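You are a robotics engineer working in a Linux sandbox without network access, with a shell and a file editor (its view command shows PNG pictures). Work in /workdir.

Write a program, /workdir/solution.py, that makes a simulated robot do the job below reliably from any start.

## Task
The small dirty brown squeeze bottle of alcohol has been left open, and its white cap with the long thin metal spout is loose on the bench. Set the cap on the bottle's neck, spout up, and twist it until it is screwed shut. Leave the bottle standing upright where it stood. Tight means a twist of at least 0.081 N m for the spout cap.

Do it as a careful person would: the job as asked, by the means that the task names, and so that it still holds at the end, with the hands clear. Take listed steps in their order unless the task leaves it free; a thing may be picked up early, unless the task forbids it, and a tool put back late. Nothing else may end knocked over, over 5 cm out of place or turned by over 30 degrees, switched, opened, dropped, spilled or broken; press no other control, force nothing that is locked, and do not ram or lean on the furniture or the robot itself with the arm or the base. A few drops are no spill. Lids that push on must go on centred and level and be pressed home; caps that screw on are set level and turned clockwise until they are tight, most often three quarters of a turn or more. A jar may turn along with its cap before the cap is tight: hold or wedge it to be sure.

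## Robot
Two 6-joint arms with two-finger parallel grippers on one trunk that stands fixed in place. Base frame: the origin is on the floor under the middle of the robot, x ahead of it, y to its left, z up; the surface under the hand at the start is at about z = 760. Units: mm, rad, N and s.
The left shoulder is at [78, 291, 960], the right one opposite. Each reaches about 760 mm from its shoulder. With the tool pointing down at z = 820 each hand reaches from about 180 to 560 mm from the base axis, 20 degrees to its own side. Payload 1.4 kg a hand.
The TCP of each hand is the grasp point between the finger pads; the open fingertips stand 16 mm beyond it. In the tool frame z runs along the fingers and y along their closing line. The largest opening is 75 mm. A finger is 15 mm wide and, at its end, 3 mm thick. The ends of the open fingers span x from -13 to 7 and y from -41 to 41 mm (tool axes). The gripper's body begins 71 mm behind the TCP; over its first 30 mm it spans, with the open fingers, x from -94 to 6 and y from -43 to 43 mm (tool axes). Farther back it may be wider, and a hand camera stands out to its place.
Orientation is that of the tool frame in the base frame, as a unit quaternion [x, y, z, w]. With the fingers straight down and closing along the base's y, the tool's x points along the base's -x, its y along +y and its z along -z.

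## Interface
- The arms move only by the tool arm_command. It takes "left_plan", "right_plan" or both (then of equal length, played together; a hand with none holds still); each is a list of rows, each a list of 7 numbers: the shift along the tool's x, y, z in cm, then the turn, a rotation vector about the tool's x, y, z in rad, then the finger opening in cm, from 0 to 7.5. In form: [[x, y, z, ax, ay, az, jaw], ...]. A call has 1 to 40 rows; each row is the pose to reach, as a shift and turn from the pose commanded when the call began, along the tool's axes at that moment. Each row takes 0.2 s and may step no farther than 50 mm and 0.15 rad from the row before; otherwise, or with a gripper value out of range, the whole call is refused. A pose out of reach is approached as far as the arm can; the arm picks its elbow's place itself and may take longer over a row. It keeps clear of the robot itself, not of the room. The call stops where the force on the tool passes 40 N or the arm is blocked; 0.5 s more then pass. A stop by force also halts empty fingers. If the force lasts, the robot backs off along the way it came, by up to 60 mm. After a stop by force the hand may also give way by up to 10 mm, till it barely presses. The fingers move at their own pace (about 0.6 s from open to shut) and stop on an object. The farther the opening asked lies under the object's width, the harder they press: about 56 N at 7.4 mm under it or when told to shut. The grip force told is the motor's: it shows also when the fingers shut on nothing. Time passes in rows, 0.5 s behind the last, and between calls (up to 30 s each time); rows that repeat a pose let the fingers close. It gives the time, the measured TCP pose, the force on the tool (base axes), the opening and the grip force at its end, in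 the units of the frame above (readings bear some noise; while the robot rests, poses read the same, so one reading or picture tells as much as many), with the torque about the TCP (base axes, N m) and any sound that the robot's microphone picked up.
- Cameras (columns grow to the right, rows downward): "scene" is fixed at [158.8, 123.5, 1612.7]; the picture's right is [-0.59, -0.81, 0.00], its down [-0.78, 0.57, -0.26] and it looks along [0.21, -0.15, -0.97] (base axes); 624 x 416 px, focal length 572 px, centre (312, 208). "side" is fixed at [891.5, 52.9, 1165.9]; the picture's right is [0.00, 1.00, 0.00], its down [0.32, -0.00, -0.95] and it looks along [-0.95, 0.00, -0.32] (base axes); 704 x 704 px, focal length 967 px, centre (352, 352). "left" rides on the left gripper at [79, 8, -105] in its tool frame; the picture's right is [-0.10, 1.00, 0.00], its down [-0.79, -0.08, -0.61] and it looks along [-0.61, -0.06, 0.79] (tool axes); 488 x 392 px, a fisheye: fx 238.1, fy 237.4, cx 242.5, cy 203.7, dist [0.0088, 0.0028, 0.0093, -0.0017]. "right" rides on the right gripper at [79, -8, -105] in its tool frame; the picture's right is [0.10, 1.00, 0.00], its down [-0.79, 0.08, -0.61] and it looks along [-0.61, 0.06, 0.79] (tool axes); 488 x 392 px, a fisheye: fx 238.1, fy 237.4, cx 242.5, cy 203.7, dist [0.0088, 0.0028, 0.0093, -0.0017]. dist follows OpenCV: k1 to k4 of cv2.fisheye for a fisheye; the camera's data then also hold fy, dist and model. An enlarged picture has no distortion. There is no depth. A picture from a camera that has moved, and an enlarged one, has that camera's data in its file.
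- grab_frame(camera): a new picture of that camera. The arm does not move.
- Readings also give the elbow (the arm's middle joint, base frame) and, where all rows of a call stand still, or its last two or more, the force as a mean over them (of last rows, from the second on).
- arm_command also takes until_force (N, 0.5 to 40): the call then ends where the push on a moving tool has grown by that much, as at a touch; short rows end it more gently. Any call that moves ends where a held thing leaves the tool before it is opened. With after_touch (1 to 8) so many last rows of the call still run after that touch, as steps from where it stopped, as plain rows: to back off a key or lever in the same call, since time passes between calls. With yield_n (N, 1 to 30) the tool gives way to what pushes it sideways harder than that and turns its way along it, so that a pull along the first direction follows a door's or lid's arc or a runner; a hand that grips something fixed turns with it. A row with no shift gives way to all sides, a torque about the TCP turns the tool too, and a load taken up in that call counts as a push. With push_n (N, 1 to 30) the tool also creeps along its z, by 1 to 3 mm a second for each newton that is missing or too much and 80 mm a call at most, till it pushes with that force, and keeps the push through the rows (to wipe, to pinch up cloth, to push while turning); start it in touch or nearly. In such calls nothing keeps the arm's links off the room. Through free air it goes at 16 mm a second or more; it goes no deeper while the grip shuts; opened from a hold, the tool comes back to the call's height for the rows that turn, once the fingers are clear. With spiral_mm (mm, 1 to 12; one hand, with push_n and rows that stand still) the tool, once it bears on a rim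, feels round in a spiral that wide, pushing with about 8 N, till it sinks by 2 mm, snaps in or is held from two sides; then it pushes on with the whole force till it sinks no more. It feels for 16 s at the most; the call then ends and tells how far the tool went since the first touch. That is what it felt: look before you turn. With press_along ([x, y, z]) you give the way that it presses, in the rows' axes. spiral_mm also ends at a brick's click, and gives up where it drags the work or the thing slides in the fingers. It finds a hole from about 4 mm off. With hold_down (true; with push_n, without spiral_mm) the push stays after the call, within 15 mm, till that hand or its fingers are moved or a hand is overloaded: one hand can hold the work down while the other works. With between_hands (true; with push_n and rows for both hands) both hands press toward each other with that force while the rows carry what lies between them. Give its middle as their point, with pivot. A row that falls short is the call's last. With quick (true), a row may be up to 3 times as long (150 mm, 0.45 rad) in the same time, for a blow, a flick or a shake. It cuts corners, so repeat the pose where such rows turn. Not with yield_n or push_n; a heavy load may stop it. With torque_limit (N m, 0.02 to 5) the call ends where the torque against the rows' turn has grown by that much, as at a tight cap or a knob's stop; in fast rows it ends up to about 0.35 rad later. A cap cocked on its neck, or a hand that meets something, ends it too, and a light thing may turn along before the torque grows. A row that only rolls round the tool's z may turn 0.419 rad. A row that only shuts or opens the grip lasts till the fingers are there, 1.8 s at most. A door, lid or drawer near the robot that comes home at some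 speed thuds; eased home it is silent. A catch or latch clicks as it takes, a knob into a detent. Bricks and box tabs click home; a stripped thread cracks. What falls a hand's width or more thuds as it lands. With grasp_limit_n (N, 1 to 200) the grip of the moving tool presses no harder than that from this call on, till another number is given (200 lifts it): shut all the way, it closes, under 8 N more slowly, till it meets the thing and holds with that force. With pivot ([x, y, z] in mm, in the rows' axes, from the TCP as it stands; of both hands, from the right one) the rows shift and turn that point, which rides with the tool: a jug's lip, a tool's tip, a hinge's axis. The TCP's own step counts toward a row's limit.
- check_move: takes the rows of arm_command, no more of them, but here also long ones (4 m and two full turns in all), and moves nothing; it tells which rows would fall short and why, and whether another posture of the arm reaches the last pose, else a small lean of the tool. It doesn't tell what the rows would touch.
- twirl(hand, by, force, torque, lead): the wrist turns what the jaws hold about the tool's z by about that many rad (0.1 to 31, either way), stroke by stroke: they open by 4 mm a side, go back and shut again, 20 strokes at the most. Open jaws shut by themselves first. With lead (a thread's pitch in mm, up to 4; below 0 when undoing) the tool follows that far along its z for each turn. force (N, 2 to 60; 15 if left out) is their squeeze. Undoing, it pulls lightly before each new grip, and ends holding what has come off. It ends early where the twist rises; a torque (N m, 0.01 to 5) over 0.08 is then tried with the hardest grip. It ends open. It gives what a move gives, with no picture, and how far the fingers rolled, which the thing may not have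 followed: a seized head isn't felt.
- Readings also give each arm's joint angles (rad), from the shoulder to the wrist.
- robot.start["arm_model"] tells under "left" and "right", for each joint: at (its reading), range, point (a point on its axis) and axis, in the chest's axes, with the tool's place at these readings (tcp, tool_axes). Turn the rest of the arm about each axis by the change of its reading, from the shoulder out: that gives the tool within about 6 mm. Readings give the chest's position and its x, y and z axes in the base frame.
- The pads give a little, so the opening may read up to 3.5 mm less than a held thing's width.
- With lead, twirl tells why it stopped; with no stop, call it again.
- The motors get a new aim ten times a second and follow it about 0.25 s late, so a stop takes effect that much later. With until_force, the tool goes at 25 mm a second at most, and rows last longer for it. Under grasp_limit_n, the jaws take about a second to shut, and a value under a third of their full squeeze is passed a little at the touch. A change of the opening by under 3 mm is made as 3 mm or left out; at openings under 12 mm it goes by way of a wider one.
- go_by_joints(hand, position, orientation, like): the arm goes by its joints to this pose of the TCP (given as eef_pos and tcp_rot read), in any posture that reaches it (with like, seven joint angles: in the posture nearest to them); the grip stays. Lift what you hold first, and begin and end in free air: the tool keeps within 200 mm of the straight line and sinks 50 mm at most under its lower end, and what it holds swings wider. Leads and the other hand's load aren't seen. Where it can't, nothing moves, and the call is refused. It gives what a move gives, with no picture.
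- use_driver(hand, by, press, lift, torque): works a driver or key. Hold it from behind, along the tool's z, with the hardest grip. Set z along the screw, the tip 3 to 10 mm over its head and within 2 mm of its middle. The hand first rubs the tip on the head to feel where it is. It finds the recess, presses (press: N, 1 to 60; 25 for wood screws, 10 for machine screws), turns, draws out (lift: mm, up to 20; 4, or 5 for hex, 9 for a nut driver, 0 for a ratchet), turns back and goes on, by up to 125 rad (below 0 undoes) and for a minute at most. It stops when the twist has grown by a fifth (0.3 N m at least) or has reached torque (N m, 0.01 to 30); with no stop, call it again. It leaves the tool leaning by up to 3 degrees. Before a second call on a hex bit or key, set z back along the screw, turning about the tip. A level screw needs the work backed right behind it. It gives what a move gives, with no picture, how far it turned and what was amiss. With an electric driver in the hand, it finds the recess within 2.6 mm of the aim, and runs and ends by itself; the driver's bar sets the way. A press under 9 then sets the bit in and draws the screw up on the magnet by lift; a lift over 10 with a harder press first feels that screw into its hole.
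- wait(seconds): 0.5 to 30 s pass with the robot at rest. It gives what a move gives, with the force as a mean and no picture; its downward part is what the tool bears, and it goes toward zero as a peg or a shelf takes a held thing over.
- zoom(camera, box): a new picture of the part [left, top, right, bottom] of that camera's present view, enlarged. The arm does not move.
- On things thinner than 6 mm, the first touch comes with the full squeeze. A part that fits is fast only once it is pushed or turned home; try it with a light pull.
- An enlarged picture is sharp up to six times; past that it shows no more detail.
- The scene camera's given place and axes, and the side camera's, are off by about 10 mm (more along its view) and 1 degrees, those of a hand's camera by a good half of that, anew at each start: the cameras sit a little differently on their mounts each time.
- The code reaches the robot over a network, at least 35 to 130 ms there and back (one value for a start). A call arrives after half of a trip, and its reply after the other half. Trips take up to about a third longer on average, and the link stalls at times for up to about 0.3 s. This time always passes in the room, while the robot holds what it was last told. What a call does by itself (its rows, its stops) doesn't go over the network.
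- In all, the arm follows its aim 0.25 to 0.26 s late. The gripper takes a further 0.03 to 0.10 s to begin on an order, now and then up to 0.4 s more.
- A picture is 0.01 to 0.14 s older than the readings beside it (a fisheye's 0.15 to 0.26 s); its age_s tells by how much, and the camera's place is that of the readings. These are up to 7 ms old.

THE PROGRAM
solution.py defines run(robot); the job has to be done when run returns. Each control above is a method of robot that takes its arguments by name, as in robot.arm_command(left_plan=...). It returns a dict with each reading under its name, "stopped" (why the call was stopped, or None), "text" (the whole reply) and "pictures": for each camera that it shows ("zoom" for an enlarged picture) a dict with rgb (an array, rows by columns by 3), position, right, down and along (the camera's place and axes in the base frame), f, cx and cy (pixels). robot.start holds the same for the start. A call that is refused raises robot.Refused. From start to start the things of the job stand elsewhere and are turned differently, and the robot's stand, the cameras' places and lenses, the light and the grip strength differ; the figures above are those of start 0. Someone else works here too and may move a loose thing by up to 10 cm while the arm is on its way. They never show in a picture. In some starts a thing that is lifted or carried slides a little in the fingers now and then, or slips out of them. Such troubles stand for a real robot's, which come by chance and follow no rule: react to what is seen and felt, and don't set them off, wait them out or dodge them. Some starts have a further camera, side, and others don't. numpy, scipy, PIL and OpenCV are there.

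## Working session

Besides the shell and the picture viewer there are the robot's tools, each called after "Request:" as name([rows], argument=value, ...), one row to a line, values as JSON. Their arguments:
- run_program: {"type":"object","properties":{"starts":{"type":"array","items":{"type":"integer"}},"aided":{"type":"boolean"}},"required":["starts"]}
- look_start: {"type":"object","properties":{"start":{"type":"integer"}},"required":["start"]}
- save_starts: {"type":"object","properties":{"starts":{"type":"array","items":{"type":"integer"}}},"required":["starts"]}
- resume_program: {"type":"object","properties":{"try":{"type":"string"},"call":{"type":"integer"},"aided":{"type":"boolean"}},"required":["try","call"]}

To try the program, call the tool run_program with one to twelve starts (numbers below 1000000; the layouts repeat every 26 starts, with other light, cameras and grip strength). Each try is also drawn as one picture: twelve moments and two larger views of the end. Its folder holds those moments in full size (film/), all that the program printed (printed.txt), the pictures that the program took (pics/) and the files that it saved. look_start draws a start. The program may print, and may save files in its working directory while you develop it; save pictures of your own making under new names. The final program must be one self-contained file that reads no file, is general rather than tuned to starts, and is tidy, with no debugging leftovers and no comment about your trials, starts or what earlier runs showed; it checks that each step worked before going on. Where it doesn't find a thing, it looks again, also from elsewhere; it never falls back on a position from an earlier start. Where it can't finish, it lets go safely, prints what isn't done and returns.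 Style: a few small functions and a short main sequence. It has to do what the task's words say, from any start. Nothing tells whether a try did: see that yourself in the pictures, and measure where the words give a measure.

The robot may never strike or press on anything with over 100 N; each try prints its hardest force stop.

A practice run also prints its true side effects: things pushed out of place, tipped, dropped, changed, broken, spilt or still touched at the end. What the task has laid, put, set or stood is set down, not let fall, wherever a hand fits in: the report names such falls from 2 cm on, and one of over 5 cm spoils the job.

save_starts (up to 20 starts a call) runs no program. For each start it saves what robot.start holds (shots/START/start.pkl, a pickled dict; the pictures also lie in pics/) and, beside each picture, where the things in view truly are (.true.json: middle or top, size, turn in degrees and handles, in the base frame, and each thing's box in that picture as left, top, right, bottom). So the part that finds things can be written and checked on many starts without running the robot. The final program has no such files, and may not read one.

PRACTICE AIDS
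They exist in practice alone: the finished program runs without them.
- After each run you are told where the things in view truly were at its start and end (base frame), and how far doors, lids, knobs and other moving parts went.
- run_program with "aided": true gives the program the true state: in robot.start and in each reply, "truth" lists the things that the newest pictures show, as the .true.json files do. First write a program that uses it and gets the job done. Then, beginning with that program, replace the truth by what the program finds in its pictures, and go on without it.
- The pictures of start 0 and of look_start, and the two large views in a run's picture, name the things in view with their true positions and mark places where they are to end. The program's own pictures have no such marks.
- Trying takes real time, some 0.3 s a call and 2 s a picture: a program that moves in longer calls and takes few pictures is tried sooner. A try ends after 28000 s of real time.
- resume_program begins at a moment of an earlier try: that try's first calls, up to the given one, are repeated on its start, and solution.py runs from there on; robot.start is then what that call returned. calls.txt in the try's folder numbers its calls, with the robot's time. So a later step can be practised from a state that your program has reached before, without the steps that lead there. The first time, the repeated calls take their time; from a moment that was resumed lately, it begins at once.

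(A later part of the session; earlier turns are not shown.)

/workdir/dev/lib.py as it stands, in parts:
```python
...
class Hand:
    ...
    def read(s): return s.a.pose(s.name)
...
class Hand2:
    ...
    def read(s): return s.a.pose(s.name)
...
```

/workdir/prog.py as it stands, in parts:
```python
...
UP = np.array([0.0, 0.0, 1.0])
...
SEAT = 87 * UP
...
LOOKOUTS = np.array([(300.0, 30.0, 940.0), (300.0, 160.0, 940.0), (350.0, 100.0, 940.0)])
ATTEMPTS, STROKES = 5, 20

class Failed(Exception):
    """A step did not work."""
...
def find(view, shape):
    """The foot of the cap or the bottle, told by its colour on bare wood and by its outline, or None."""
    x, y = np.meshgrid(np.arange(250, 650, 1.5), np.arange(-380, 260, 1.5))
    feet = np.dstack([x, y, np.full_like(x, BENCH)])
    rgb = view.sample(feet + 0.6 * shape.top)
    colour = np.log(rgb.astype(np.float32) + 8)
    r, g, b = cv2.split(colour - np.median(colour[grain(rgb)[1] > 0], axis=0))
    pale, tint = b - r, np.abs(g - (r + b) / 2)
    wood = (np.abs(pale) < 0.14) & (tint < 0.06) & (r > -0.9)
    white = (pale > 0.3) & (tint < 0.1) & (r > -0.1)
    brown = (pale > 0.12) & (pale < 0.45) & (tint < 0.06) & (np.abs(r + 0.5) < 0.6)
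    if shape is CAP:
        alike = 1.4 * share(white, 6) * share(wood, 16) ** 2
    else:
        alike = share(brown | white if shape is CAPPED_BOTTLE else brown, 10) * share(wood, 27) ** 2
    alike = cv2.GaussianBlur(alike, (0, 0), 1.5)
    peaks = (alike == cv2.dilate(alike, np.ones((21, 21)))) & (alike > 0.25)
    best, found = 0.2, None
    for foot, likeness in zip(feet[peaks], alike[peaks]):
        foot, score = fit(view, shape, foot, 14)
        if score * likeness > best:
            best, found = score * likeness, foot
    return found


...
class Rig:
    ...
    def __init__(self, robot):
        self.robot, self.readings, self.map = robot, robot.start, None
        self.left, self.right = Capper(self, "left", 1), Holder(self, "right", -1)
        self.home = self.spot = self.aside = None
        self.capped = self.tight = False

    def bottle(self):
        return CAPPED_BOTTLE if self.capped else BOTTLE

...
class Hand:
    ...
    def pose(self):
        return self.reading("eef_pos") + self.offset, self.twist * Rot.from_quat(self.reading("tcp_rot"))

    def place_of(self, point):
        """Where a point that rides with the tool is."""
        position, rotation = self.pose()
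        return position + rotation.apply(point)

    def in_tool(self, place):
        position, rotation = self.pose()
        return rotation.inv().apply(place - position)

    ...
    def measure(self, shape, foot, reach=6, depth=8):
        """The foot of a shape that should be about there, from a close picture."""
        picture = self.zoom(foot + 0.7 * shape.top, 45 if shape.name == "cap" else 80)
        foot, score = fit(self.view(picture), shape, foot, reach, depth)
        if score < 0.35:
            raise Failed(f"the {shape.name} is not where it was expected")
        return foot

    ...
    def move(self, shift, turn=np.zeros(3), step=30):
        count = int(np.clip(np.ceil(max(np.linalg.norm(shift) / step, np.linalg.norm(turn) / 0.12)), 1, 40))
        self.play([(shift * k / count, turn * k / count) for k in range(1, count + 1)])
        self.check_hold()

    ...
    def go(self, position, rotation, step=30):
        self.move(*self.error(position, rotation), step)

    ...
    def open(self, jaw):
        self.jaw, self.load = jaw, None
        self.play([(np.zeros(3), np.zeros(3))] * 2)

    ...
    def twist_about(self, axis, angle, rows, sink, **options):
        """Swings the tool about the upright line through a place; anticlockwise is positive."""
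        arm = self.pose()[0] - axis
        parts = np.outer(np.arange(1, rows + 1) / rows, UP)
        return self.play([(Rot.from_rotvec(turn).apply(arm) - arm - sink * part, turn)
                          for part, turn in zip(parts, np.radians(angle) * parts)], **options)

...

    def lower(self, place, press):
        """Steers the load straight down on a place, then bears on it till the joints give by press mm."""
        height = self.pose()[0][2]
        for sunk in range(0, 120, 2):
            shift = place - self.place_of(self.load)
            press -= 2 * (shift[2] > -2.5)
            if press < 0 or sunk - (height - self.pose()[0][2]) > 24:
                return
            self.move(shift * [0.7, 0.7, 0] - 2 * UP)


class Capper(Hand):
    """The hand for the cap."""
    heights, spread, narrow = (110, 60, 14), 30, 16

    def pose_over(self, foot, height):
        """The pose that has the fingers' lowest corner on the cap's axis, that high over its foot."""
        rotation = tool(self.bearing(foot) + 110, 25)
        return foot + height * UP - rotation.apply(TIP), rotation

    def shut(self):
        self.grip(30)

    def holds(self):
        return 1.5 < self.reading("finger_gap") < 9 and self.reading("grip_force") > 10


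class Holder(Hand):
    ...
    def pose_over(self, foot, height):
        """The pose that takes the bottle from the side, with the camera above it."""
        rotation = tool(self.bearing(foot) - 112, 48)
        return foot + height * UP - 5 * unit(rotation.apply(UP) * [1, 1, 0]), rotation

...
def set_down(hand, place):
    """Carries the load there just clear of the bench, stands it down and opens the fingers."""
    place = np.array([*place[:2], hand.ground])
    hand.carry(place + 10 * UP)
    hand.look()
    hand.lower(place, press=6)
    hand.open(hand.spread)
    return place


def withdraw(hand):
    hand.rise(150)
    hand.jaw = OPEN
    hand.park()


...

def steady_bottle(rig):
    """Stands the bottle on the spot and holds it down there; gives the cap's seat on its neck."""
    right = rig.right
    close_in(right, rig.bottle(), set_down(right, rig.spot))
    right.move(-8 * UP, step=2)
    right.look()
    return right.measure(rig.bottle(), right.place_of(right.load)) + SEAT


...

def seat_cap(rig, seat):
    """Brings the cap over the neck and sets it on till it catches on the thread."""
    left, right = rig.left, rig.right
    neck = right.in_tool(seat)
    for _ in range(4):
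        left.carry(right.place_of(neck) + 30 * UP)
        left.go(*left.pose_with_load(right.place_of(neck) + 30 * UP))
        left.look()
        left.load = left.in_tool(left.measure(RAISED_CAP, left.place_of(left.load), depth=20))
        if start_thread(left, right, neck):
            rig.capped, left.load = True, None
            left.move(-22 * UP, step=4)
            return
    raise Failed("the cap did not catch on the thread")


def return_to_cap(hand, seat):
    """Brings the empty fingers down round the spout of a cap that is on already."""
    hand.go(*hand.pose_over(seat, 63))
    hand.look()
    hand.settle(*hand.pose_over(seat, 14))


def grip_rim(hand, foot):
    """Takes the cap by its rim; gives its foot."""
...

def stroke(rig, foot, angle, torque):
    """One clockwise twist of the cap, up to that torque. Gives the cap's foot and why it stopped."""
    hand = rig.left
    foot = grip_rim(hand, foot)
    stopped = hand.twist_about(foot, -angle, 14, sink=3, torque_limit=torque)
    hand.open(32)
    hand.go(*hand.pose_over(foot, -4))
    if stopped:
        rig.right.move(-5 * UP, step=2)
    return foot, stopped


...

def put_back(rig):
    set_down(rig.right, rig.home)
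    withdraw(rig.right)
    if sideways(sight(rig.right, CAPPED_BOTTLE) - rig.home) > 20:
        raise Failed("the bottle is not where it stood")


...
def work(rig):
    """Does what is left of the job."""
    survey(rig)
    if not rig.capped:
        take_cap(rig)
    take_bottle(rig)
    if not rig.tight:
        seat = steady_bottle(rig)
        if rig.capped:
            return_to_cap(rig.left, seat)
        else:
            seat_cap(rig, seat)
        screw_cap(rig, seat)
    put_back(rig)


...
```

```bash
cd /workdir && python - <<'EOF'
s=open('prog.py').read()
def rep(a,b):
    global s
    assert s.count(a)==1,a
    s=s.replace(a,b)
rep("best, found = 0.2, None","best, found = 0.23, None")
old=s[s.index("    def lower(self, place, press):"):s.index("class Capper(Hand):")]
rep(old,'''    def lower(self, place, press):
        """Steers the load straight down on a place, then bears on it till the joints give by press mm.

        Gives the strain: the part of the way that was asked for and not made."""
        asked = self.pose()[0]
        for _ in range(60):
            shift = place - self.place_of(self.load)
            press -= 2 * (shift[2] > -2.5)
            if press < 0 or self.pose()[0][2] - asked[2] > 24:
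                break
            step = shift * [0.7, 0.7, 0] - 2 * UP
            self.move(step)
            asked = asked + step
        return asked - self.pose()[0]


''')
rep('''    """Carries the load there just clear of the bench, stands it down and opens the fingers."""''',
    '''    """Carries the load there just clear of the bench, stands it down, eases off and opens the fingers."""''')
rep('''    hand.lower(place, press=6)
''','''    strain = hand.lower(place, press=6)
    hand.move(-0.7 * strain, step=4)
''')
rep('''            left.move(-22 * UP, step=4)
            return
''','''            left.move(-22 * UP, step=4)
            return
        left.twist_about(left.place_of(left.load), 30, 6, sink=0)
''')
old=s[s.index("def stroke(rig"):s.index("def put_back(rig):")]
rep(old,'''def tighten(rig, strokes, angle, torque):
    """Twists the cap clockwise, stroke by stroke. Tells whether two strokes in a row met that torque."""
    hand, stops = rig.left, 0
    for _ in range(strokes):
        rig.seat = grip_rim(hand, rig.seat)
        stopped = hand.twist_about(rig.seat, -angle, 14, sink=3, torque_limit=torque)
        hand.open(32)
        hand.go(*hand.pose_over(rig.seat, -4))
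        if stopped:
            rig.right.move(-5 * UP, step=2)
        stops = stops + ("torque" in stopped) if stopped else 0
        if stops == 2:
            return True
    return False


def screw_cap(rig):
    """Twists the cap till it meets more than the twist asked for, then snugs it home.

    The snugging ends at twice that twist, or once the bottle has been turning along for a while."""
    rig.left.open(32)
    if not tighten(rig, strokes=20, angle=30, torque=0.1):
        raise Failed("the cap did not come tight")
    tighten(rig, strokes=7, angle=18, torque=0.2)
    rig.tight = True
    rig.left.open(40)
    withdraw(rig.left)


''')
rep("ATTEMPTS, STROKES = 5, 20","ATTEMPTS = 5")
rep("self.home = self.spot = self.aside = None","self.home = self.spot = self.aside = self.seat = None")
rep('''    """Stands the bottle on the spot and holds it down there; gives the cap's seat on its neck."""''','''    """Stands the bottle on the spot, holds it down there and measures the cap's seat on its neck."""''')
rep("    return right.measure(rig.bottle(), right.place_of(right.load)) + SEAT","    rig.seat = right.measure(rig.bottle(), right.place_of(right.load)) + SEAT")
rep("def seat_cap(rig, seat):","def seat_cap(rig):")
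rep("neck = right.in_tool(seat)","neck = right.in_tool(rig.seat)")
rep('''        seat = steady_bottle(rig)
        if rig.capped:
            return_to_cap(rig.left, seat)
        else:
            seat_cap(rig, seat)
        screw_cap(rig, seat)
''','''        steady_bottle(rig)
        if rig.capped:
            return_to_cap(rig.left, rig.seat)
        else:
            seat_cap(rig)
        screw_cap(rig)
''')
open('prog.py','w').write(s)
EOF
cat prog.py dev/wrap.py > solution.py; python -c "import solution"
```

```text
(no output)
```

Request:
run_program(starts=[19,29,33,35,36,14,9,38,39,40,41,42], aided=true)

```text
start 19: the program ran to its end; ended at 326 s after 237 calls; force stops 0; side effects: none; picture: runs/028_start19/film.png
truly, at the start (base frame, mm): alcohol squeeze bottle middle [426.0, -66.0, 802.0], turned 80.0 degrees; spout cap middle [360.0, 10.0, 782.0], turned 90.0 degrees; bottle side middle [429.0, -52.0, 797.0], slid to -0.0 (shut 0.0, open 5.0); star screwdriver middle [547.0, 74.0, 822.0], turned 90.0 degrees; flat screwdriver middle [547.0, 98.0, 822.0], turned 90.0 degrees; three-wing screwdriver middle [547.0, 122.0, 822.0], turned 90.0 degrees; screwdriver rack middle [545.0, 85.0, 794.0], turned 90.0 degrees; customer phone middle [582.0, -108.0, 764.0], turned 88.0 degrees; customer phone middle [585.0, -195.0, 764.0], turned 92.0 degrees; replacement battery middle [585.0, -20.0, 762.0], turned 93.0 degrees; bottle cap middle [610.0, 215.0, 872.0], turned 30.0 degrees; bit case lid middle [582.0, -315.0, 780.0], turned to -0.0 degrees (shut 0.0, open 110.0); bit case middle [580.0, -315.0, 769.0], turned 90.0 degrees; alcohol refill bottle middle [610.0, 215.0, 817.0], turned 30.0 degrees; parts tray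 middle [640.0, 105.0, 767.0], turned 90.0 degrees
truly, at the end (base frame, mm): alcohol squeeze bottle middle [427.0, -66.0, 802.0], turned 89.0 degrees; spout cap middle [427.0, -66.0, 867.0], turned -180.0 degrees; soldering iron middle [555.0, 383.0, 798.0], turned 90.0 degrees; iron rest middle [555.0, 410.0, 781.0], turned 90.0 degrees; solder reel middle [560.0, -420.0, 774.0], turned 110.0 degrees; bottle side middle [427.0, -52.0, 797.0], slid to -0.0 (shut 0.0, open 5.0); bit case lid middle [582.0, -315.0, 780.0], turned to -0.0 degrees (shut 0.0, open 110.0); bottle cap middle [610.0, 215.0, 872.0], turned 30.0 degrees; bit case middle [580.0, -315.0, 769.0], turned 90.0 degrees; bottle cap middle [640.0, 295.0, 892.0], turned 30.0 degrees; three-wing screwdriver middle [547.0, 122.0, 822.0], turned 90.0 degrees; flat screwdriver middle [547.0, 98.0, 822.0], turned 90.0 degrees; alcohol refill bottle middle [610.0, 215.0, 817.0], turned 30.0 degrees; distilled water bottle middle [640.0, 295.0, 827.0], turned 30.0 degrees; customer phone middle [585.0, -195.0, 764.0], turned 92.0 degrees; star screwdriver middle [547.0, 74.0, 822.0], turned 90.0 degrees
truly, parts that move: bottle side slides from 0 (shut) to 5 (open) mm: -0 at the start, -0 to -0 on the way, -0 at the end; bit case lid turns from 0 (shut) to 110 (open) degrees: -0 at the start, -0 to -0 on the way, -0 at the end
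Done: the cap is screwed tight and the bottle stands where it stood.

start 29: the program ran to its end; ended at 386 s after 272 calls; force stops 0; side effects: none; picture: runs/028_start29/film.png
truly, at the start (base frame, mm): alcohol squeeze bottle middle [464.0, -64.0, 802.0], turned -161.0 degrees; spout cap middle [410.0, -40.0, 782.0], turned 90.0 degrees; bottle side middle [450.0, -69.0, 797.0], slid to -0.0 (shut 0.0, open 5.0); three-wing screwdriver middle [597.0, 72.0, 822.0], turned 90.0 degrees; flat screwdriver middle [597.0, 48.0, 822.0], turned 90.0 degrees; star screwdriver middle [597.0, 24.0, 822.0], turned 90.0 degrees; screwdriver rack middle [595.0, 35.0, 794.0], turned 90.0 degrees; bottle cap middle [660.0, 165.0, 872.0], turned 30.0 degrees; alcohol refill bottle middle [660.0, 165.0, 817.0], turned 30.0 degrees; customer phone middle [632.0, -158.0, 764.0], turned 88.0 degrees
truly, at the end (base frame, mm): alcohol squeeze bottle middle [459.0, -64.0, 802.0], turned 134.0 degrees; spout cap middle [459.0, -64.0, 867.0], turned 109.0 degrees; bottle side middle [449.0, -54.0, 797.0], slid to -0.0 (shut 0.0, open 5.0); soldering iron middle [605.0, 333.0, 798.0], turned 90.0 degrees; iron rest middle [605.0, 360.0, 781.0], turned 90.0 degrees; bit case lid middle [631.0, -365.0, 780.0], turned to -0.0 degrees (shut 0.0, open 110.0); bit case middle [630.0, -365.0, 769.0], turned 90.0 degrees; solder reel middle [610.0, -470.0, 774.0], turned 110.0 degrees; customer phone middle [635.0, -245.0, 764.0], turned 92.0 degrees
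truly, parts that move: bottle side slides from 0 (shut) to 5 (open) mm: -0 at the start, -0 to 2.4 on the way, -0 at the end; bit case lid turns from 0 (shut) to 110 (open) degrees: -0 at the start, -0 to -0 on the way, -0 at the end
Done: the cap is screwed tight and the bottle stands where it stood.

start 33: the program ran to its end; ended at 370 s after 278 calls; force stops 0; side effects: none; picture: runs/028_start33/film.png
truly, at the start (base frame, mm): alcohol squeeze bottle middle [510.0, -193.0, 802.0], turned 72.0 degrees; spout cap middle [410.0, -40.0, 782.0], turned 90.0 degrees; bottle side middle [515.0, -179.0, 797.0], slid to -0.0 (shut 0.0, open 5.0); star screwdriver middle [597.0, 24.0, 822.0], turned 90.0 degrees; flat screwdriver middle [597.0, 48.0, 822.0], turned 90.0 degrees; three-wing screwdriver middle [597.0, 72.0, 822.0], turned 90.0 degrees; screwdriver rack middle [595.0, 35.0, 794.0], turned 90.0 degrees; customer phone middle [635.0, -245.0, 764.0], turned 92.0 degrees; bit case lid middle [632.0, -365.0, 780.0], turned to -0.0 degrees (shut 0.0, open 110.0); customer phone middle [632.0, -158.0, 764.0], turned 88.0 degrees; bit case middle [630.0, -365.0, 769.0], turned 90.0 degrees; bottle cap middle [660.0, 165.0, 872.0], turned 30.0 degrees; replacement battery middle [635.0, -70.0, 762.0], turned 93.0 degrees; solder reel middle [610.0, -470.0, 774.0], turned 110.0 degrees
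truly, at the end (base frame, mm): alcohol squeeze bottle middle [513.0, -195.0, 802.0], turned 68.0 degrees; spout cap middle [513.0, -195.0, 867.0], turned 156.0 degrees; bottle side middle [518.0, -182.0, 797.0], slid to -0.0 (shut 0.0, open 5.0); soldering iron middle [605.0, 333.0, 798.0], turned 90.0 degrees; iron rest middle [605.0, 360.0, 781.0], turned 90.0 degrees; bit case lid middle [632.0, -365.0, 780.0], turned to -0.0 degrees (shut 0.0, open 110.0); bit case middle [630.0, -365.0, 769.0], turned 90.0 degrees; solder reel middle [610.0, -470.0, 774.0], turned 110.0 degrees; customer phone middle [635.0, -245.0, 764.0], turned 92.0 degrees; bottle cap middle [660.0, 165.0, 872.0], turned 30.0 degrees; bottle cap middle [690.0, 245.0, 892.0], turned 30.0 degrees; three-wing screwdriver middle [597.0, 72.0, 822.0], turned 90.0 degrees
truly, parts that move: bottle side slides from 0 (shut) to 5 (open) mm: -0 at the start, -0 to -0 on the way, -0 at the end; bit case lid turns from 0 (shut) to 110 (open) degrees: -0 at the start, -0 to -0 on the way, -0 at the end
Done: the cap is screwed tight and the bottle stands where it stood.

start 35: the program ran to its end; ended at 385 s after 281 calls; force stops 0; side effects: none; picture: runs/028_start35/film.png
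truly, at the start (base frame, mm): alcohol squeeze bottle middle [445.0, -101.0, 802.0], turned 179.0 degrees; bottle side middle [431.0, -101.0, 797.0], slid to -0.0 (shut 0.0, open 5.0); spout cap middle [360.0, -40.0, 782.0], turned 90.0 degrees; three-wing screwdriver middle [547.0, 72.0, 822.0], turned 90.0 degrees; flat screwdriver middle [547.0, 48.0, 822.0], turned 90.0 degrees; star screwdriver middle [547.0, 24.0, 822.0], turned 90.0 degrees; screwdriver rack middle [545.0, 35.0, 794.0], turned 90.0 degrees; bottle cap middle [610.0, 165.0, 872.0], turned 30.0 degrees; customer phone middle [582.0, -158.0, 764.0], turned 88.0 degrees; customer phone middle [585.0, -245.0, 764.0], turned 92.0 degrees; replacement battery middle [585.0, -70.0, 762.0], turned 93.0 degrees; alcohol refill bottle middle [610.0, 165.0, 817.0], turned 30.0 degrees; bit case lid middle [582.0, -365.0, 780.0], turned to -0.0 degrees (shut 0.0, open 110.0); bottle cap middle [640.0, 245.0, 892.0], turned 30.0 degrees; bit case middle [580.0, -365.0, 769.0], turned 90.0 degrees; parts tray middle [640.0, 55.0, 767.0], turned 90.0 degrees
truly, at the end (base frame, mm): alcohol squeeze bottle middle [450.0, -109.0, 802.0], turned 171.0 degrees; spout cap middle [450.0, -109.0, 867.0], turned 162.0 degrees; soldering iron middle [555.0, 333.0, 798.0], turned 90.0 degrees; bottle side middle [436.0, -106.0, 797.0], slid to -0.0 (shut 0.0, open 5.0); iron rest middle [555.0, 360.0, 781.0], turned 90.0 degrees; bit case lid middle [582.0, -365.0, 780.0], turned to -0.0 degrees (shut 0.0, open 110.0); solder reel middle [560.0, -470.0, 774.0], turned 110.0 degrees; bit case middle [580.0, -365.0, 769.0], turned 90.0 degrees; bottle cap middle [640.0, 245.0, 892.0], turned 30.0 degrees; bottle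 cap middle [610.0, 165.0, 872.0], turned 30.0 degrees; customer phone middle [585.0, -245.0, 764.0], turned 92.0 degrees; three-wing screwdriver middle [547.0, 72.0, 822.0], turned 90.0 degrees; alcohol refill bottle middle [610.0, 165.0, 817.0], turned 30.0 degrees; distilled water bottle middle [640.0, 245.0, 827.0], turned 30.0 degrees; flat screwdriver middle [547.0, 48.0, 822.0], turned 90.0 degrees; customer phone middle [582.0, -158.0, 764.0], turned 88.0 degrees
truly, parts that move: bottle side slides from 0 (shut) to 5 (open) mm: -0 at the start, -0 to 2.6 on the way, -0 at the end; bit case lid turns from 0 (shut) to 110 (open) degrees: -0 at the start, -0 to -0 on the way, -0 at the end; soldering dial turns from 0 (shut) to 180 (open) degrees: 0 at the start, 0 to 0 on the way, 0 at the end
Done: the cap is screwed tight and the bottle stands where it stood.

start 36: the program ran to its end; ended at 411 s after 271 calls; force stops 0; side effects: none; picture: runs/028_start36/film.png
truly, at the start (base frame, mm): alcohol squeeze bottle middle [459.0, -126.0, 802.0], turned -14.0 degrees; spout cap middle [360.0, 10.0, 782.0], turned 90.0 degrees; bottle side middle [473.0, -129.0, 797.0], slid to -0.0 (shut 0.0, open 5.0); star screwdriver middle [547.0, 74.0, 822.0], turned 90.0 degrees; flat screwdriver middle [547.0, 98.0, 822.0], turned 90.0 degrees; bit case lid middle [581.0, -315.0, 780.0], turned to -0.0 degrees (shut 0.0, open 110.0); three-wing screwdriver middle [547.0, 122.0, 822.0], turned 90.0 degrees; bit case middle [580.0, -315.0, 769.0], turned 90.0 degrees; customer phone middle [585.0, -195.0, 764.0], turned 92.0 degrees; screwdriver rack middle [545.0, 85.0, 794.0], turned 90.0 degrees; solder reel middle [560.0,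 -420.0, 774.0], turned 110.0 degrees; customer phone middle [582.0, -108.0, 764.0], turned 88.0 degrees; jar lid middle [675.0, -290.0, 832.0], turned 100.0 degrees; waste solvent jar middle [675.0, -290.0, 797.0], turned 100.0 degrees; bottle cap middle [610.0, 215.0, 872.0], turned 30.0 degrees; replacement battery middle [585.0, -20.0, 762.0], turned 93.0 degrees
truly, at the end (base frame, mm): alcohol squeeze bottle middle [457.0, -126.0, 802.0], turned -23.0 degrees; spout cap middle [457.0, -126.0, 867.0], turned 154.0 degrees; bottle side middle [470.0, -131.0, 797.0], slid to -0.0 (shut 0.0, open 5.0); soldering iron middle [555.0, 383.0, 798.0], turned 90.0 degrees; iron rest middle [555.0, 410.0, 781.0], turned 90.0 degrees; bottle cap middle [610.0, 215.0, 872.0], turned 30.0 degrees; solder reel middle [560.0, -420.0, 774.0], turned 110.0 degrees; three-wing screwdriver middle [547.0, 122.0, 822.0], turned 90.0 degrees; bottle cap middle [640.0, 295.0, 892.0], turned 30.0 degrees; bit case lid middle [581.0, -315.0, 780.0], turned to -0.0 degrees (shut 0.0, open 110.0); bit case middle [580.0, -315.0, 769.0], turned 90.0 degrees; flat screwdriver middle [547.0, 98.0, 822.0], turned 90.0 degrees; alcohol refill bottle middle [610.0, 215.0, 817.0], turned 30.0 degrees; star screwdriver middle [547.0, 74.0, 822.0], turned 90.0 degrees; distilled water bottle middle [640.0, 295.0, 827.0], turned 30.0 degrees; customer phone middle [585.0, -195.0, 764.0], turned 92.0 degrees
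truly, parts that move: bottle side slides from 0 (shut) to 5 (open) mm: -0 at the start, -0 to 2.3 on the way, -0 at the end; bit case lid turns from 0 (shut) to 110 (open) degrees: -0 at the start, -0 to -0 on the way, -0 at the end
Done: the cap is screwed tight and the bottle stands where it stood.

start 14: the program ran to its end; ended at 302 s after 225 calls; force stops 0; side effects: none; picture: runs/028_start14/film.png
truly, at the start (base frame, mm): alcohol squeeze bottle middle [433.0, -57.0, 802.0], turned 177.0 degrees; spout cap middle [360.0, -40.0, 782.0], turned 90.0 degrees; bottle side middle [419.0, -56.0, 797.0], slid to -0.0 (shut 0.0, open 5.0); three-wing screwdriver middle [547.0, 72.0, 822.0], turned 90.0 degrees; flat screwdriver middle [547.0, 48.0, 822.0], turned 90.0 degrees; star screwdriver middle [547.0, 24.0, 822.0], turned 90.0 degrees; screwdriver rack middle [545.0, 35.0, 794.0], turned 90.0 degrees; bottle cap middle [610.0, 165.0, 872.0], turned 30.0 degrees; alcohol refill bottle middle [610.0, 165.0, 817.0], turned 30.0 degrees; replacement battery middle [585.0, -70.0, 762.0], turned 93.0 degrees; customer phone middle [582.0, -158.0, 764.0], turned 88.0 degrees; parts tray middle [640.0, 55.0, 767.0], turned 90.0 degrees; customer phone middle [585.0, -245.0, 764.0], turned 92.0 degrees
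truly, at the end (base frame, mm): alcohol squeeze bottle middle [439.0, -60.0, 802.0], turned 167.0 degrees; spout cap middle [439.0, -60.0, 867.0], turned 167.0 degrees; bit case lid middle [581.0, -365.0, 780.0], turned to -0.0 degrees (shut 0.0, open 110.0); bit case middle [580.0, -365.0, 769.0], turned 90.0 degrees; solder reel middle [560.0, -470.0, 774.0], turned 110.0 degrees; bottle cap middle [640.0, 245.0, 892.0], turned 30.0 degrees; customer phone middle [585.0, -245.0, 764.0], turned 92.0 degrees; bottle cap middle [610.0, 165.0, 872.0], turned 30.0 degrees; three-wing screwdriver middle [547.0, 72.0, 822.0], turned 90.0 degrees; distilled water bottle middle [640.0, 245.0, 827.0], turned 30.0 degrees; alcohol refill bottle middle [610.0, 165.0, 817.0], turned 30.0 degrees; customer phone middle [582.0, -158.0, 764.0], turned 88.0 degrees; flat screwdriver middle [547.0, 48.0, 822.0], turned 90.0 degrees; jar lid middle [675.0, -340.0, 832.0], turned 100.0 degrees; star screwdriver middle [547.0, 24.0, 822.0], turned 90.0 degrees
truly, parts that move: bottle side slides from 0 (shut) to 5 (open) mm: -0 at the start, -0 to 2.2 on the way, 1.7 at the end; soldering dial turns from 0 (shut) to 180 (open) degrees: 0 at the start, 0 to 0 on the way, 0 at the end; bit case lid turns from 0 (shut) to 110 (open) degrees: -0 at the start, -0 to -0 on the way, -0 at the end
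Done: the cap is screwed tight and the bottle stands where it stood.

start 9: the program ran to its end; ended at 396 s after 287 calls; force stops 0; side effects: none; picture: runs/028_start9/film.png
truly, at the start (base frame, mm): alcohol squeeze bottle middle [445.0, -101.0, 802.0], turned 179.0 degrees; bottle side middle [431.0, -101.0, 797.0], slid to -0.0 (shut 0.0, open 5.0); spout cap middle [360.0, -40.0, 782.0], turned 90.0 degrees; three-wing screwdriver middle [547.0, 72.0, 822.0], turned 90.0 degrees; flat screwdriver middle [547.0, 48.0, 822.0], turned 90.0 degrees; star screwdriver middle [547.0, 24.0, 822.0], turned 90.0 degrees; screwdriver rack middle [545.0, 35.0, 794.0], turned 90.0 degrees; bottle cap middle [610.0, 165.0, 872.0], turned 30.0 degrees; customer phone middle [582.0, -158.0, 764.0], turned 88.0 degrees; customer phone middle [585.0, -245.0, 764.0], turned 92.0 degrees; replacement battery middle [585.0, -70.0, 762.0], turned 93.0 degrees; alcohol refill bottle middle [610.0, 165.0, 817.0], turned 30.0 degrees; bit case lid middle [582.0, -365.0, 780.0], turned to -0.0 degrees (shut 0.0, open 110.0); bottle cap middle [640.0, 245.0, 892.0], turned 30.0 degrees; bit case middle [580.0, -365.0, 769.0], turned 90.0 degrees; parts tray middle [640.0, 55.0, 767.0], turned 90.0 degrees
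truly, at the end (base frame, mm): alcohol squeeze bottle middle [447.0, -100.0, 802.0], turned 154.0 degrees; spout cap middle [447.0, -100.0, 867.0], turned 147.0 degrees; bottle side middle [434.0, -93.0, 797.0], slid to -0.0 (shut 0.0, open 5.0); soldering iron middle [555.0, 333.0, 798.0], turned 90.0 degrees; iron rest middle [555.0, 360.0, 781.0], turned 90.0 degrees; bit case lid middle [582.0, -365.0, 780.0], turned to -0.0 degrees (shut 0.0, open 110.0); bit case middle [580.0, -365.0, 769.0], turned 90.0 degrees; solder reel middle [560.0, -470.0, 774.0], turned 110.0 degrees; customer phone middle [585.0, -245.0, 764.0], turned 92.0 degrees; bottle cap middle [640.0, 245.0, 892.0], turned 30.0 degrees; bottle cap middle [610.0, 165.0, 872.0], turned 30.0 degrees; three-wing screwdriver middle [547.0, 72.0, 822.0], turned 90.0 degrees; distilled water bottle middle [640.0, 245.0, 827.0], turned 30.0 degrees; customer phone middle [582.0, -158.0, 764.0], turned 88.0 degrees; alcohol refill bottle middle [610.0, 165.0, 817.0], turned 30.0 degrees; flat screwdriver middle [547.0, 48.0, 822.0], turned 90.0 degrees
truly, parts that move: bottle side slides from 0 (shut) to 5 (open) mm: -0 at the start, -0 to 2.4 on the way, -0 at the end; bit case lid turns from 0 (shut) to 110 (open) degrees: -0 at the start, -0 to -0 on the way, -0 at the end; soldering dial turns from 0 (shut) to 180 (open) degrees: 0 at the start, 0 to 0 on the way, 0 at the end
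Done: the cap is screwed tight and the bottle stands where it stood.

start 38: the program ran to its end; ended at 355 s after 254 calls; force stops 0; side effects: none; picture: runs/028_start38/film.png
truly, at the start (base frame, mm): alcohol squeeze bottle middle [418.0, 23.0, 802.0], turned -131.0 degrees; spout cap middle [360.0, 60.0, 782.0], turned 90.0 degrees; bottle side middle [409.0, 12.0, 797.0], slid to -0.0 (shut 0.0, open 5.0); three-wing screwdriver middle [547.0, 172.0, 822.0], turned 90.0 degrees; flat screwdriver middle [547.0, 148.0, 822.0], turned 90.0 degrees; star screwdriver middle [547.0, 124.0, 822.0], turned 90.0 degrees; screwdriver rack middle [545.0, 135.0, 794.0], turned 90.0 degrees; bottle cap middle [610.0, 265.0, 872.0], turned 30.0 degrees; alcohol refill bottle middle [610.0, 265.0, 817.0], turned 30.0 degrees; replacement battery middle [585.0, 30.0, 762.0], turned 93.0 degrees; bottle cap middle [640.0, 345.0, 892.0], turned 30.0 degrees; customer phone middle [582.0, -58.0, 764.0], turned 88.0 degrees; parts tray middle [640.0, 155.0, 767.0], turned 90.0 degrees; customer phone middle [585.0, -145.0, 764.0], turned 92.0 degrees; distilled water bottle middle [640.0, 345.0, 827.0], turned 30.0 degrees; bit case lid middle [581.0, -265.0, 780.0], turned to -0.0 degrees (shut 0.0, open 110.0)
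truly, at the end (base frame, mm): alcohol squeeze bottle middle [412.0, 28.0, 802.0], turned 151.0 degrees; three-wing screwdriver middle [547.0, 172.0, 822.0], turned 90.0 degrees; soldering iron middle [555.0, 433.0, 798.0], turned 90.0 degrees; bottle cap middle [610.0, 265.0, 872.0], turned 30.0 degrees; spout cap middle [412.0, 28.0, 867.0], turned 99.0 degrees; flat screwdriver middle [547.0, 148.0, 822.0], turned 90.0 degrees; iron rest middle [555.0, 460.0, 781.0], turned 90.0 degrees; solder reel middle [560.0, -370.0, 774.0], turned 110.0 degrees; bottle side middle [399.0, 35.0, 797.0], slid to -0.0 (shut 0.0, open 5.0); bottle cap middle [640.0, 345.0, 892.0], turned 30.0 degrees; star screwdriver middle [547.0, 124.0, 822.0], turned 90.0 degrees; alcohol refill bottle middle [610.0, 265.0, 817.0], turned 30.0 degrees; bit case lid middle [581.0, -265.0, 780.0], turned to -0.0 degrees (shut 0.0, open 110.0); screwdriver rack middle [545.0, 135.0, 794.0], turned 90.0 degrees; bit case middle [580.0, -265.0, 769.0], turned 90.0 degrees; distilled water bottle middle [640.0, 345.0, 827.0], turned 30.0 degrees
truly, parts that move: bottle side slides from 0 (shut) to 5 (open) mm: -0 at the start, -0 to 1.7 on the way, -0 at the end; bit case lid turns from 0 (shut) to 110 (open) degrees: -0 at the start, -0 to -0 on the way, -0 at the end
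Done: the cap is screwed tight and the bottle stands where it stood.

start 39: the program ran to its end; ended at 365 s after 264 calls; force stops 0; side effects: none; picture: runs/028_start39/film.png
truly, at the start (base frame, mm): alcohol squeeze bottle middle [482.0, -54.0, 802.0], turned -73.0 degrees; bottle side middle [486.0, -67.0, 797.0], slid to -0.0 (shut 0.0, open 5.0); spout cap middle [460.0, 10.0, 782.0], turned 90.0 degrees; flat screwdriver middle [647.0, 98.0, 822.0], turned 90.0 degrees; star screwdriver middle [647.0, 74.0, 822.0], turned 90.0 degrees; three-wing screwdriver middle [647.0, 122.0, 822.0], turned 90.0 degrees; screwdriver rack middle [645.0, 85.0, 794.0], turned 90.0 degrees; customer phone middle [682.0, -108.0, 764.0], turned 88.0 degrees
truly, at the end (base frame, mm): alcohol squeeze bottle middle [483.0, -58.0, 802.0], turned -73.0 degrees; spout cap middle [483.0, -58.0, 867.0], turned 167.0 degrees; bottle side middle [487.0, -71.0, 797.0], slid to -0.0 (shut 0.0, open 5.0); soldering iron middle [655.0, 383.0, 798.0], turned 90.0 degrees; iron rest middle [655.0, 410.0, 781.0], turned 90.0 degrees
truly, parts that move: bottle side slides from 0 (shut) to 5 (open) mm: -0 at the start, -0 to -0 on the way, -0 at the end; bit case lid turns from 0 (shut) to 110 (open) degrees: -0 at the start, -0 to -0 on the way, -0 at the end
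Done: the cap is screwed tight and the bottle stands where it stood.

start 40: the program ran to its end; ended at 352 s after 245 calls; force stops 0; side effects: none; picture: runs/028_start40/film.png
truly, at the start (base frame, mm): alcohol squeeze bottle middle [433.0, -57.0, 802.0], turned 177.0 degrees; spout cap middle [360.0, -40.0, 782.0], turned 90.0 degrees; bottle side middle [419.0, -56.0, 797.0], slid to -0.0 (shut 0.0, open 5.0); three-wing screwdriver middle [547.0, 72.0, 822.0], turned 90.0 degrees; flat screwdriver middle [547.0, 48.0, 822.0], turned 90.0 degrees; star screwdriver middle [547.0, 24.0, 822.0], turned 90.0 degrees; screwdriver rack middle [545.0, 35.0, 794.0], turned 90.0 degrees; bottle cap middle [610.0, 165.0, 872.0], turned 30.0 degrees; alcohol refill bottle middle [610.0, 165.0, 817.0], turned 30.0 degrees; replacement battery middle [585.0, -70.0, 762.0], turned 93.0 degrees; customer phone middle [582.0, -158.0, 764.0], turned 88.0 degrees; bottle cap middle [640.0, 245.0, 892.0], turned 30.0 degrees; parts tray middle [640.0, 55.0, 767.0], turned 90.0 degrees; customer phone middle [585.0, -245.0, 764.0], turned 92.0 degrees
truly, at the end (base frame, mm): alcohol squeeze bottle middle [437.0, -59.0, 802.0], turned 174.0 degrees; soldering iron middle [555.0, 333.0, 798.0], turned 90.0 degrees; spout cap middle [437.0, -59.0, 867.0], turned 174.0 degrees; iron rest middle [555.0, 360.0, 781.0], turned 90.0 degrees; bottle side middle [423.0, -57.0, 797.0], slid to -0.0 (shut 0.0, open 5.0); bit case lid middle [581.0, -365.0, 780.0], turned to -0.0 degrees (shut 0.0, open 110.0); solder reel middle [560.0, -470.0, 774.0], turned 110.0 degrees; bit case middle [580.0, -365.0, 769.0], turned 90.0 degrees; bottle cap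 middle [610.0, 165.0, 872.0], turned 30.0 degrees; bottle cap middle [640.0, 245.0, 892.0], turned 30.0 degrees; customer phone middle [585.0, -245.0, 764.0], turned 92.0 degrees; three-wing screwdriver middle [547.0, 72.0, 822.0], turned 90.0 degrees; soldering iron cord middle [554.0, 542.0, 764.0]; alcohol refill bottle middle [610.0, 165.0, 817.0], turned 30.0 degrees; distilled water bottle middle [640.0, 245.0, 827.0], turned 30.0 degrees; flat screwdriver middle [547.0, 48.0, 822.0], turned 90.0 degrees
truly, parts that move: bottle side slides from 0 (shut) to 5 (open) mm: -0 at the start, -0 to 2 on the way, -0 at the end; soldering dial turns from 0 (shut) to 180 (open) degrees: 0 at the start, 0 to 0 on the way, 0 at the end; bit case lid turns from 0 (shut) to 110 (open) degrees: -0 at the start, -0 to -0 on the way, -0 at the end
Done: the cap is screwed tight and the bottle stands where it stood.

start 41: the program ran to its end; ended at 367 s after 310 calls; force stops 0; side effects: none; picture: runs/028_start41/film.png
truly, at the start (base frame, mm): alcohol squeeze bottle middle [464.0, -200.0, 802.0], turned 177.0 degrees; bottle side middle [450.0, -199.0, 797.0], slid to -0.0 (shut 0.0, open 5.0); spout cap middle [360.0, -40.0, 782.0], turned 90.0 degrees; star screwdriver middle [547.0, 24.0, 822.0], turned 90.0 degrees; flat screwdriver middle [547.0, 48.0, 822.0], turned 90.0 degrees; three-wing screwdriver middle [547.0, 72.0, 822.0], turned 90.0 degrees; screwdriver rack middle [545.0, 35.0, 794.0], turned 90.0 degrees; bit case lid middle [581.0, -365.0, 780.0], turned to -0.0 degrees (shut 0.0, open 110.0); customer phone middle [585.0, -245.0, 764.0], turned 92.0 degrees; bit case middle [580.0, -365.0, 769.0], turned 90.0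 degrees; customer phone middle [582.0, -158.0, 764.0], turned 88.0 degrees; solder reel middle [560.0, -470.0, 774.0], turned 110.0 degrees; bottle cap middle [610.0, 165.0, 872.0], turned 30.0 degrees; jar lid middle [675.0, -340.0, 832.0], turned 100.0 degrees; replacement battery middle [585.0, -70.0, 762.0], turned 93.0 degrees; waste solvent jar middle [675.0, -340.0, 797.0], turned 100.0 degrees
truly, at the end (base frame, mm): alcohol squeeze bottle middle [464.0, -200.0, 802.0], turned 177.0 degrees; bottle side middle [450.0, -199.0, 797.0], slid to -0.0 (shut 0.0, open 5.0); spout cap middle [376.0, 147.0, 782.0], turned 115.0 degrees; soldering iron middle [555.0, 333.0, 798.0], turned 90.0 degrees; bit case lid middle [581.0, -365.0, 780.0], turned to -0.0 degrees (shut 0.0, open 110.0); bit case middle [580.0, -365.0, 769.0], turned 90.0 degrees; solder reel middle [560.0, -470.0, 774.0], turned 110.0 degrees; iron rest middle [555.0, 360.0, 781.0], turned 90.0 degrees; customer phone middle [585.0, -245.0, 764.0], turned 92.0 degrees; customer phone middle [582.0, -158.0, 764.0], turned 88.0 degrees; bottle cap middle [610.0, 165.0, 872.0], turned 30.0 degrees; bottle cap middle [640.0, 245.0, 892.0], turned 30.0 degrees; three-wing screwdriver middle [547.0, 72.0, 822.0], turned 90.0 degrees; jar lid middle [675.0, -340.0, 832.0], turned 100.0 degrees; soldering iron cord middle [554.0, 542.0, 764.0]; flat screwdriver middle [547.0, 48.0, 822.0], turned 90.0 degrees
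truly, parts that move: bottle side slides from 0 (shut) to 5 (open) mm: -0 at the start, -0 to -0 on the way, -0 at the end; bit case lid turns from 0 (shut) to 110 (open) degrees: -0 at the start, -0 to -0 on the way, -0 at the end; soldering dial turns from 0 (shut) to 180 (open) degrees: 0 at the start, 0 to 0 on the way, 0 at the end
Trouble: the bottle is nowhere to be seen.
Trouble: the bottle is nowhere to be seen.
Trouble: the bottle is nowhere to be seen.
Trouble: the bottle is nowhere to be seen.
Trouble: the bottle is nowhere to be seen.
Not done: the cap is not on the bottle.

start 42: the program ran to its end; ended at 372 s after 259 calls; force stops 0; side effects: none; picture: runs/028_start42/film.png
truly, at the start (base frame, mm): alcohol squeeze bottle middle [445.0, -69.0, 802.0], turned 167.0 degrees; bottle side middle [431.0, -66.0, 797.0], slid to -0.0 (shut 0.0, open 5.0); spout cap middle [360.0, -40.0, 782.0], turned 90.0 degrees; three-wing screwdriver middle [547.0, 72.0, 822.0], turned 90.0 degrees; flat screwdriver middle [547.0, 48.0, 822.0], turned 90.0 degrees; star screwdriver middle [547.0, 24.0, 822.0], turned 90.0 degrees; screwdriver rack middle [545.0, 35.0, 794.0], turned 90.0 degrees; customer phone middle [582.0, -158.0, 764.0], turned 88.0 degrees; customer phone middle [585.0, -245.0, 764.0], turned 92.0 degrees; bottle cap middle [610.0, 165.0, 872.0], turned 30.0 degrees; replacement battery middle [585.0, -70.0, 762.0], turned 93.0 degrees; bit case lid middle [582.0, -365.0, 780.0], turned to -0.0 degrees (shut 0.0, open 110.0); alcohol refill bottle middle [610.0, 165.0, 817.0], turned 30.0 degrees; bit case middle [580.0, -365.0, 769.0], turned 90.0 degrees; bottle cap middle [640.0, 245.0, 892.0], turned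 30.0 degrees
truly, at the end (base frame, mm): alcohol squeeze bottle middle [449.0, -77.0, 802.0], turned 165.0 degrees; spout cap middle [449.0, -77.0, 867.0], turned 169.0 degrees; bottle side middle [435.0, -73.0, 797.0], slid to -0.0 (shut 0.0, open 5.0); soldering iron middle [555.0, 333.0, 798.0], turned 90.0 degrees; iron rest middle [555.0, 360.0, 781.0], turned 90.0 degrees; bit case lid middle [582.0, -365.0, 780.0], turned to -0.0 degrees (shut 0.0, open 110.0); bit case middle [580.0, -365.0, 769.0], turned 90.0 degrees; solder reel middle [560.0, -470.0, 774.0], turned 110.0 degrees; customer phone middle [585.0, -245.0, 764.0], turned 92.0 degrees; bottle cap middle [640.0, 245.0, 892.0], turned 30.0 degrees; bottle cap middle [610.0, 165.0, 872.0], turned 30.0 degrees; customer phone middle [582.0, -158.0, 764.0], turned 88.0 degrees; three-wing screwdriver middle [547.0, 72.0, 822.0], turned 90.0 degrees; distilled water bottle middle [640.0, 245.0, 827.0], turned 30.0 degrees; alcohol refill bottle middle [610.0, 165.0, 817.0], turned 30.0 degrees; jar lid middle [675.0, -340.0, 832.0], turned 100.0 degrees
truly, parts that move: bottle side slides from 0 (shut) to 5 (open) mm: -0 at the start, -0 to 2.5 on the way, -0 at the end; bit case lid turns from 0 (shut) to 110 (open) degrees: -0 at the start, -0 to -0 on the way, -0 at the end; soldering dial turns from 0 (shut) to 180 (open) degrees: 0 at the start, 0 to 0 on the way, 0 at the end
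Done: the cap is screwed tight and the bottle stands where it stood.
```

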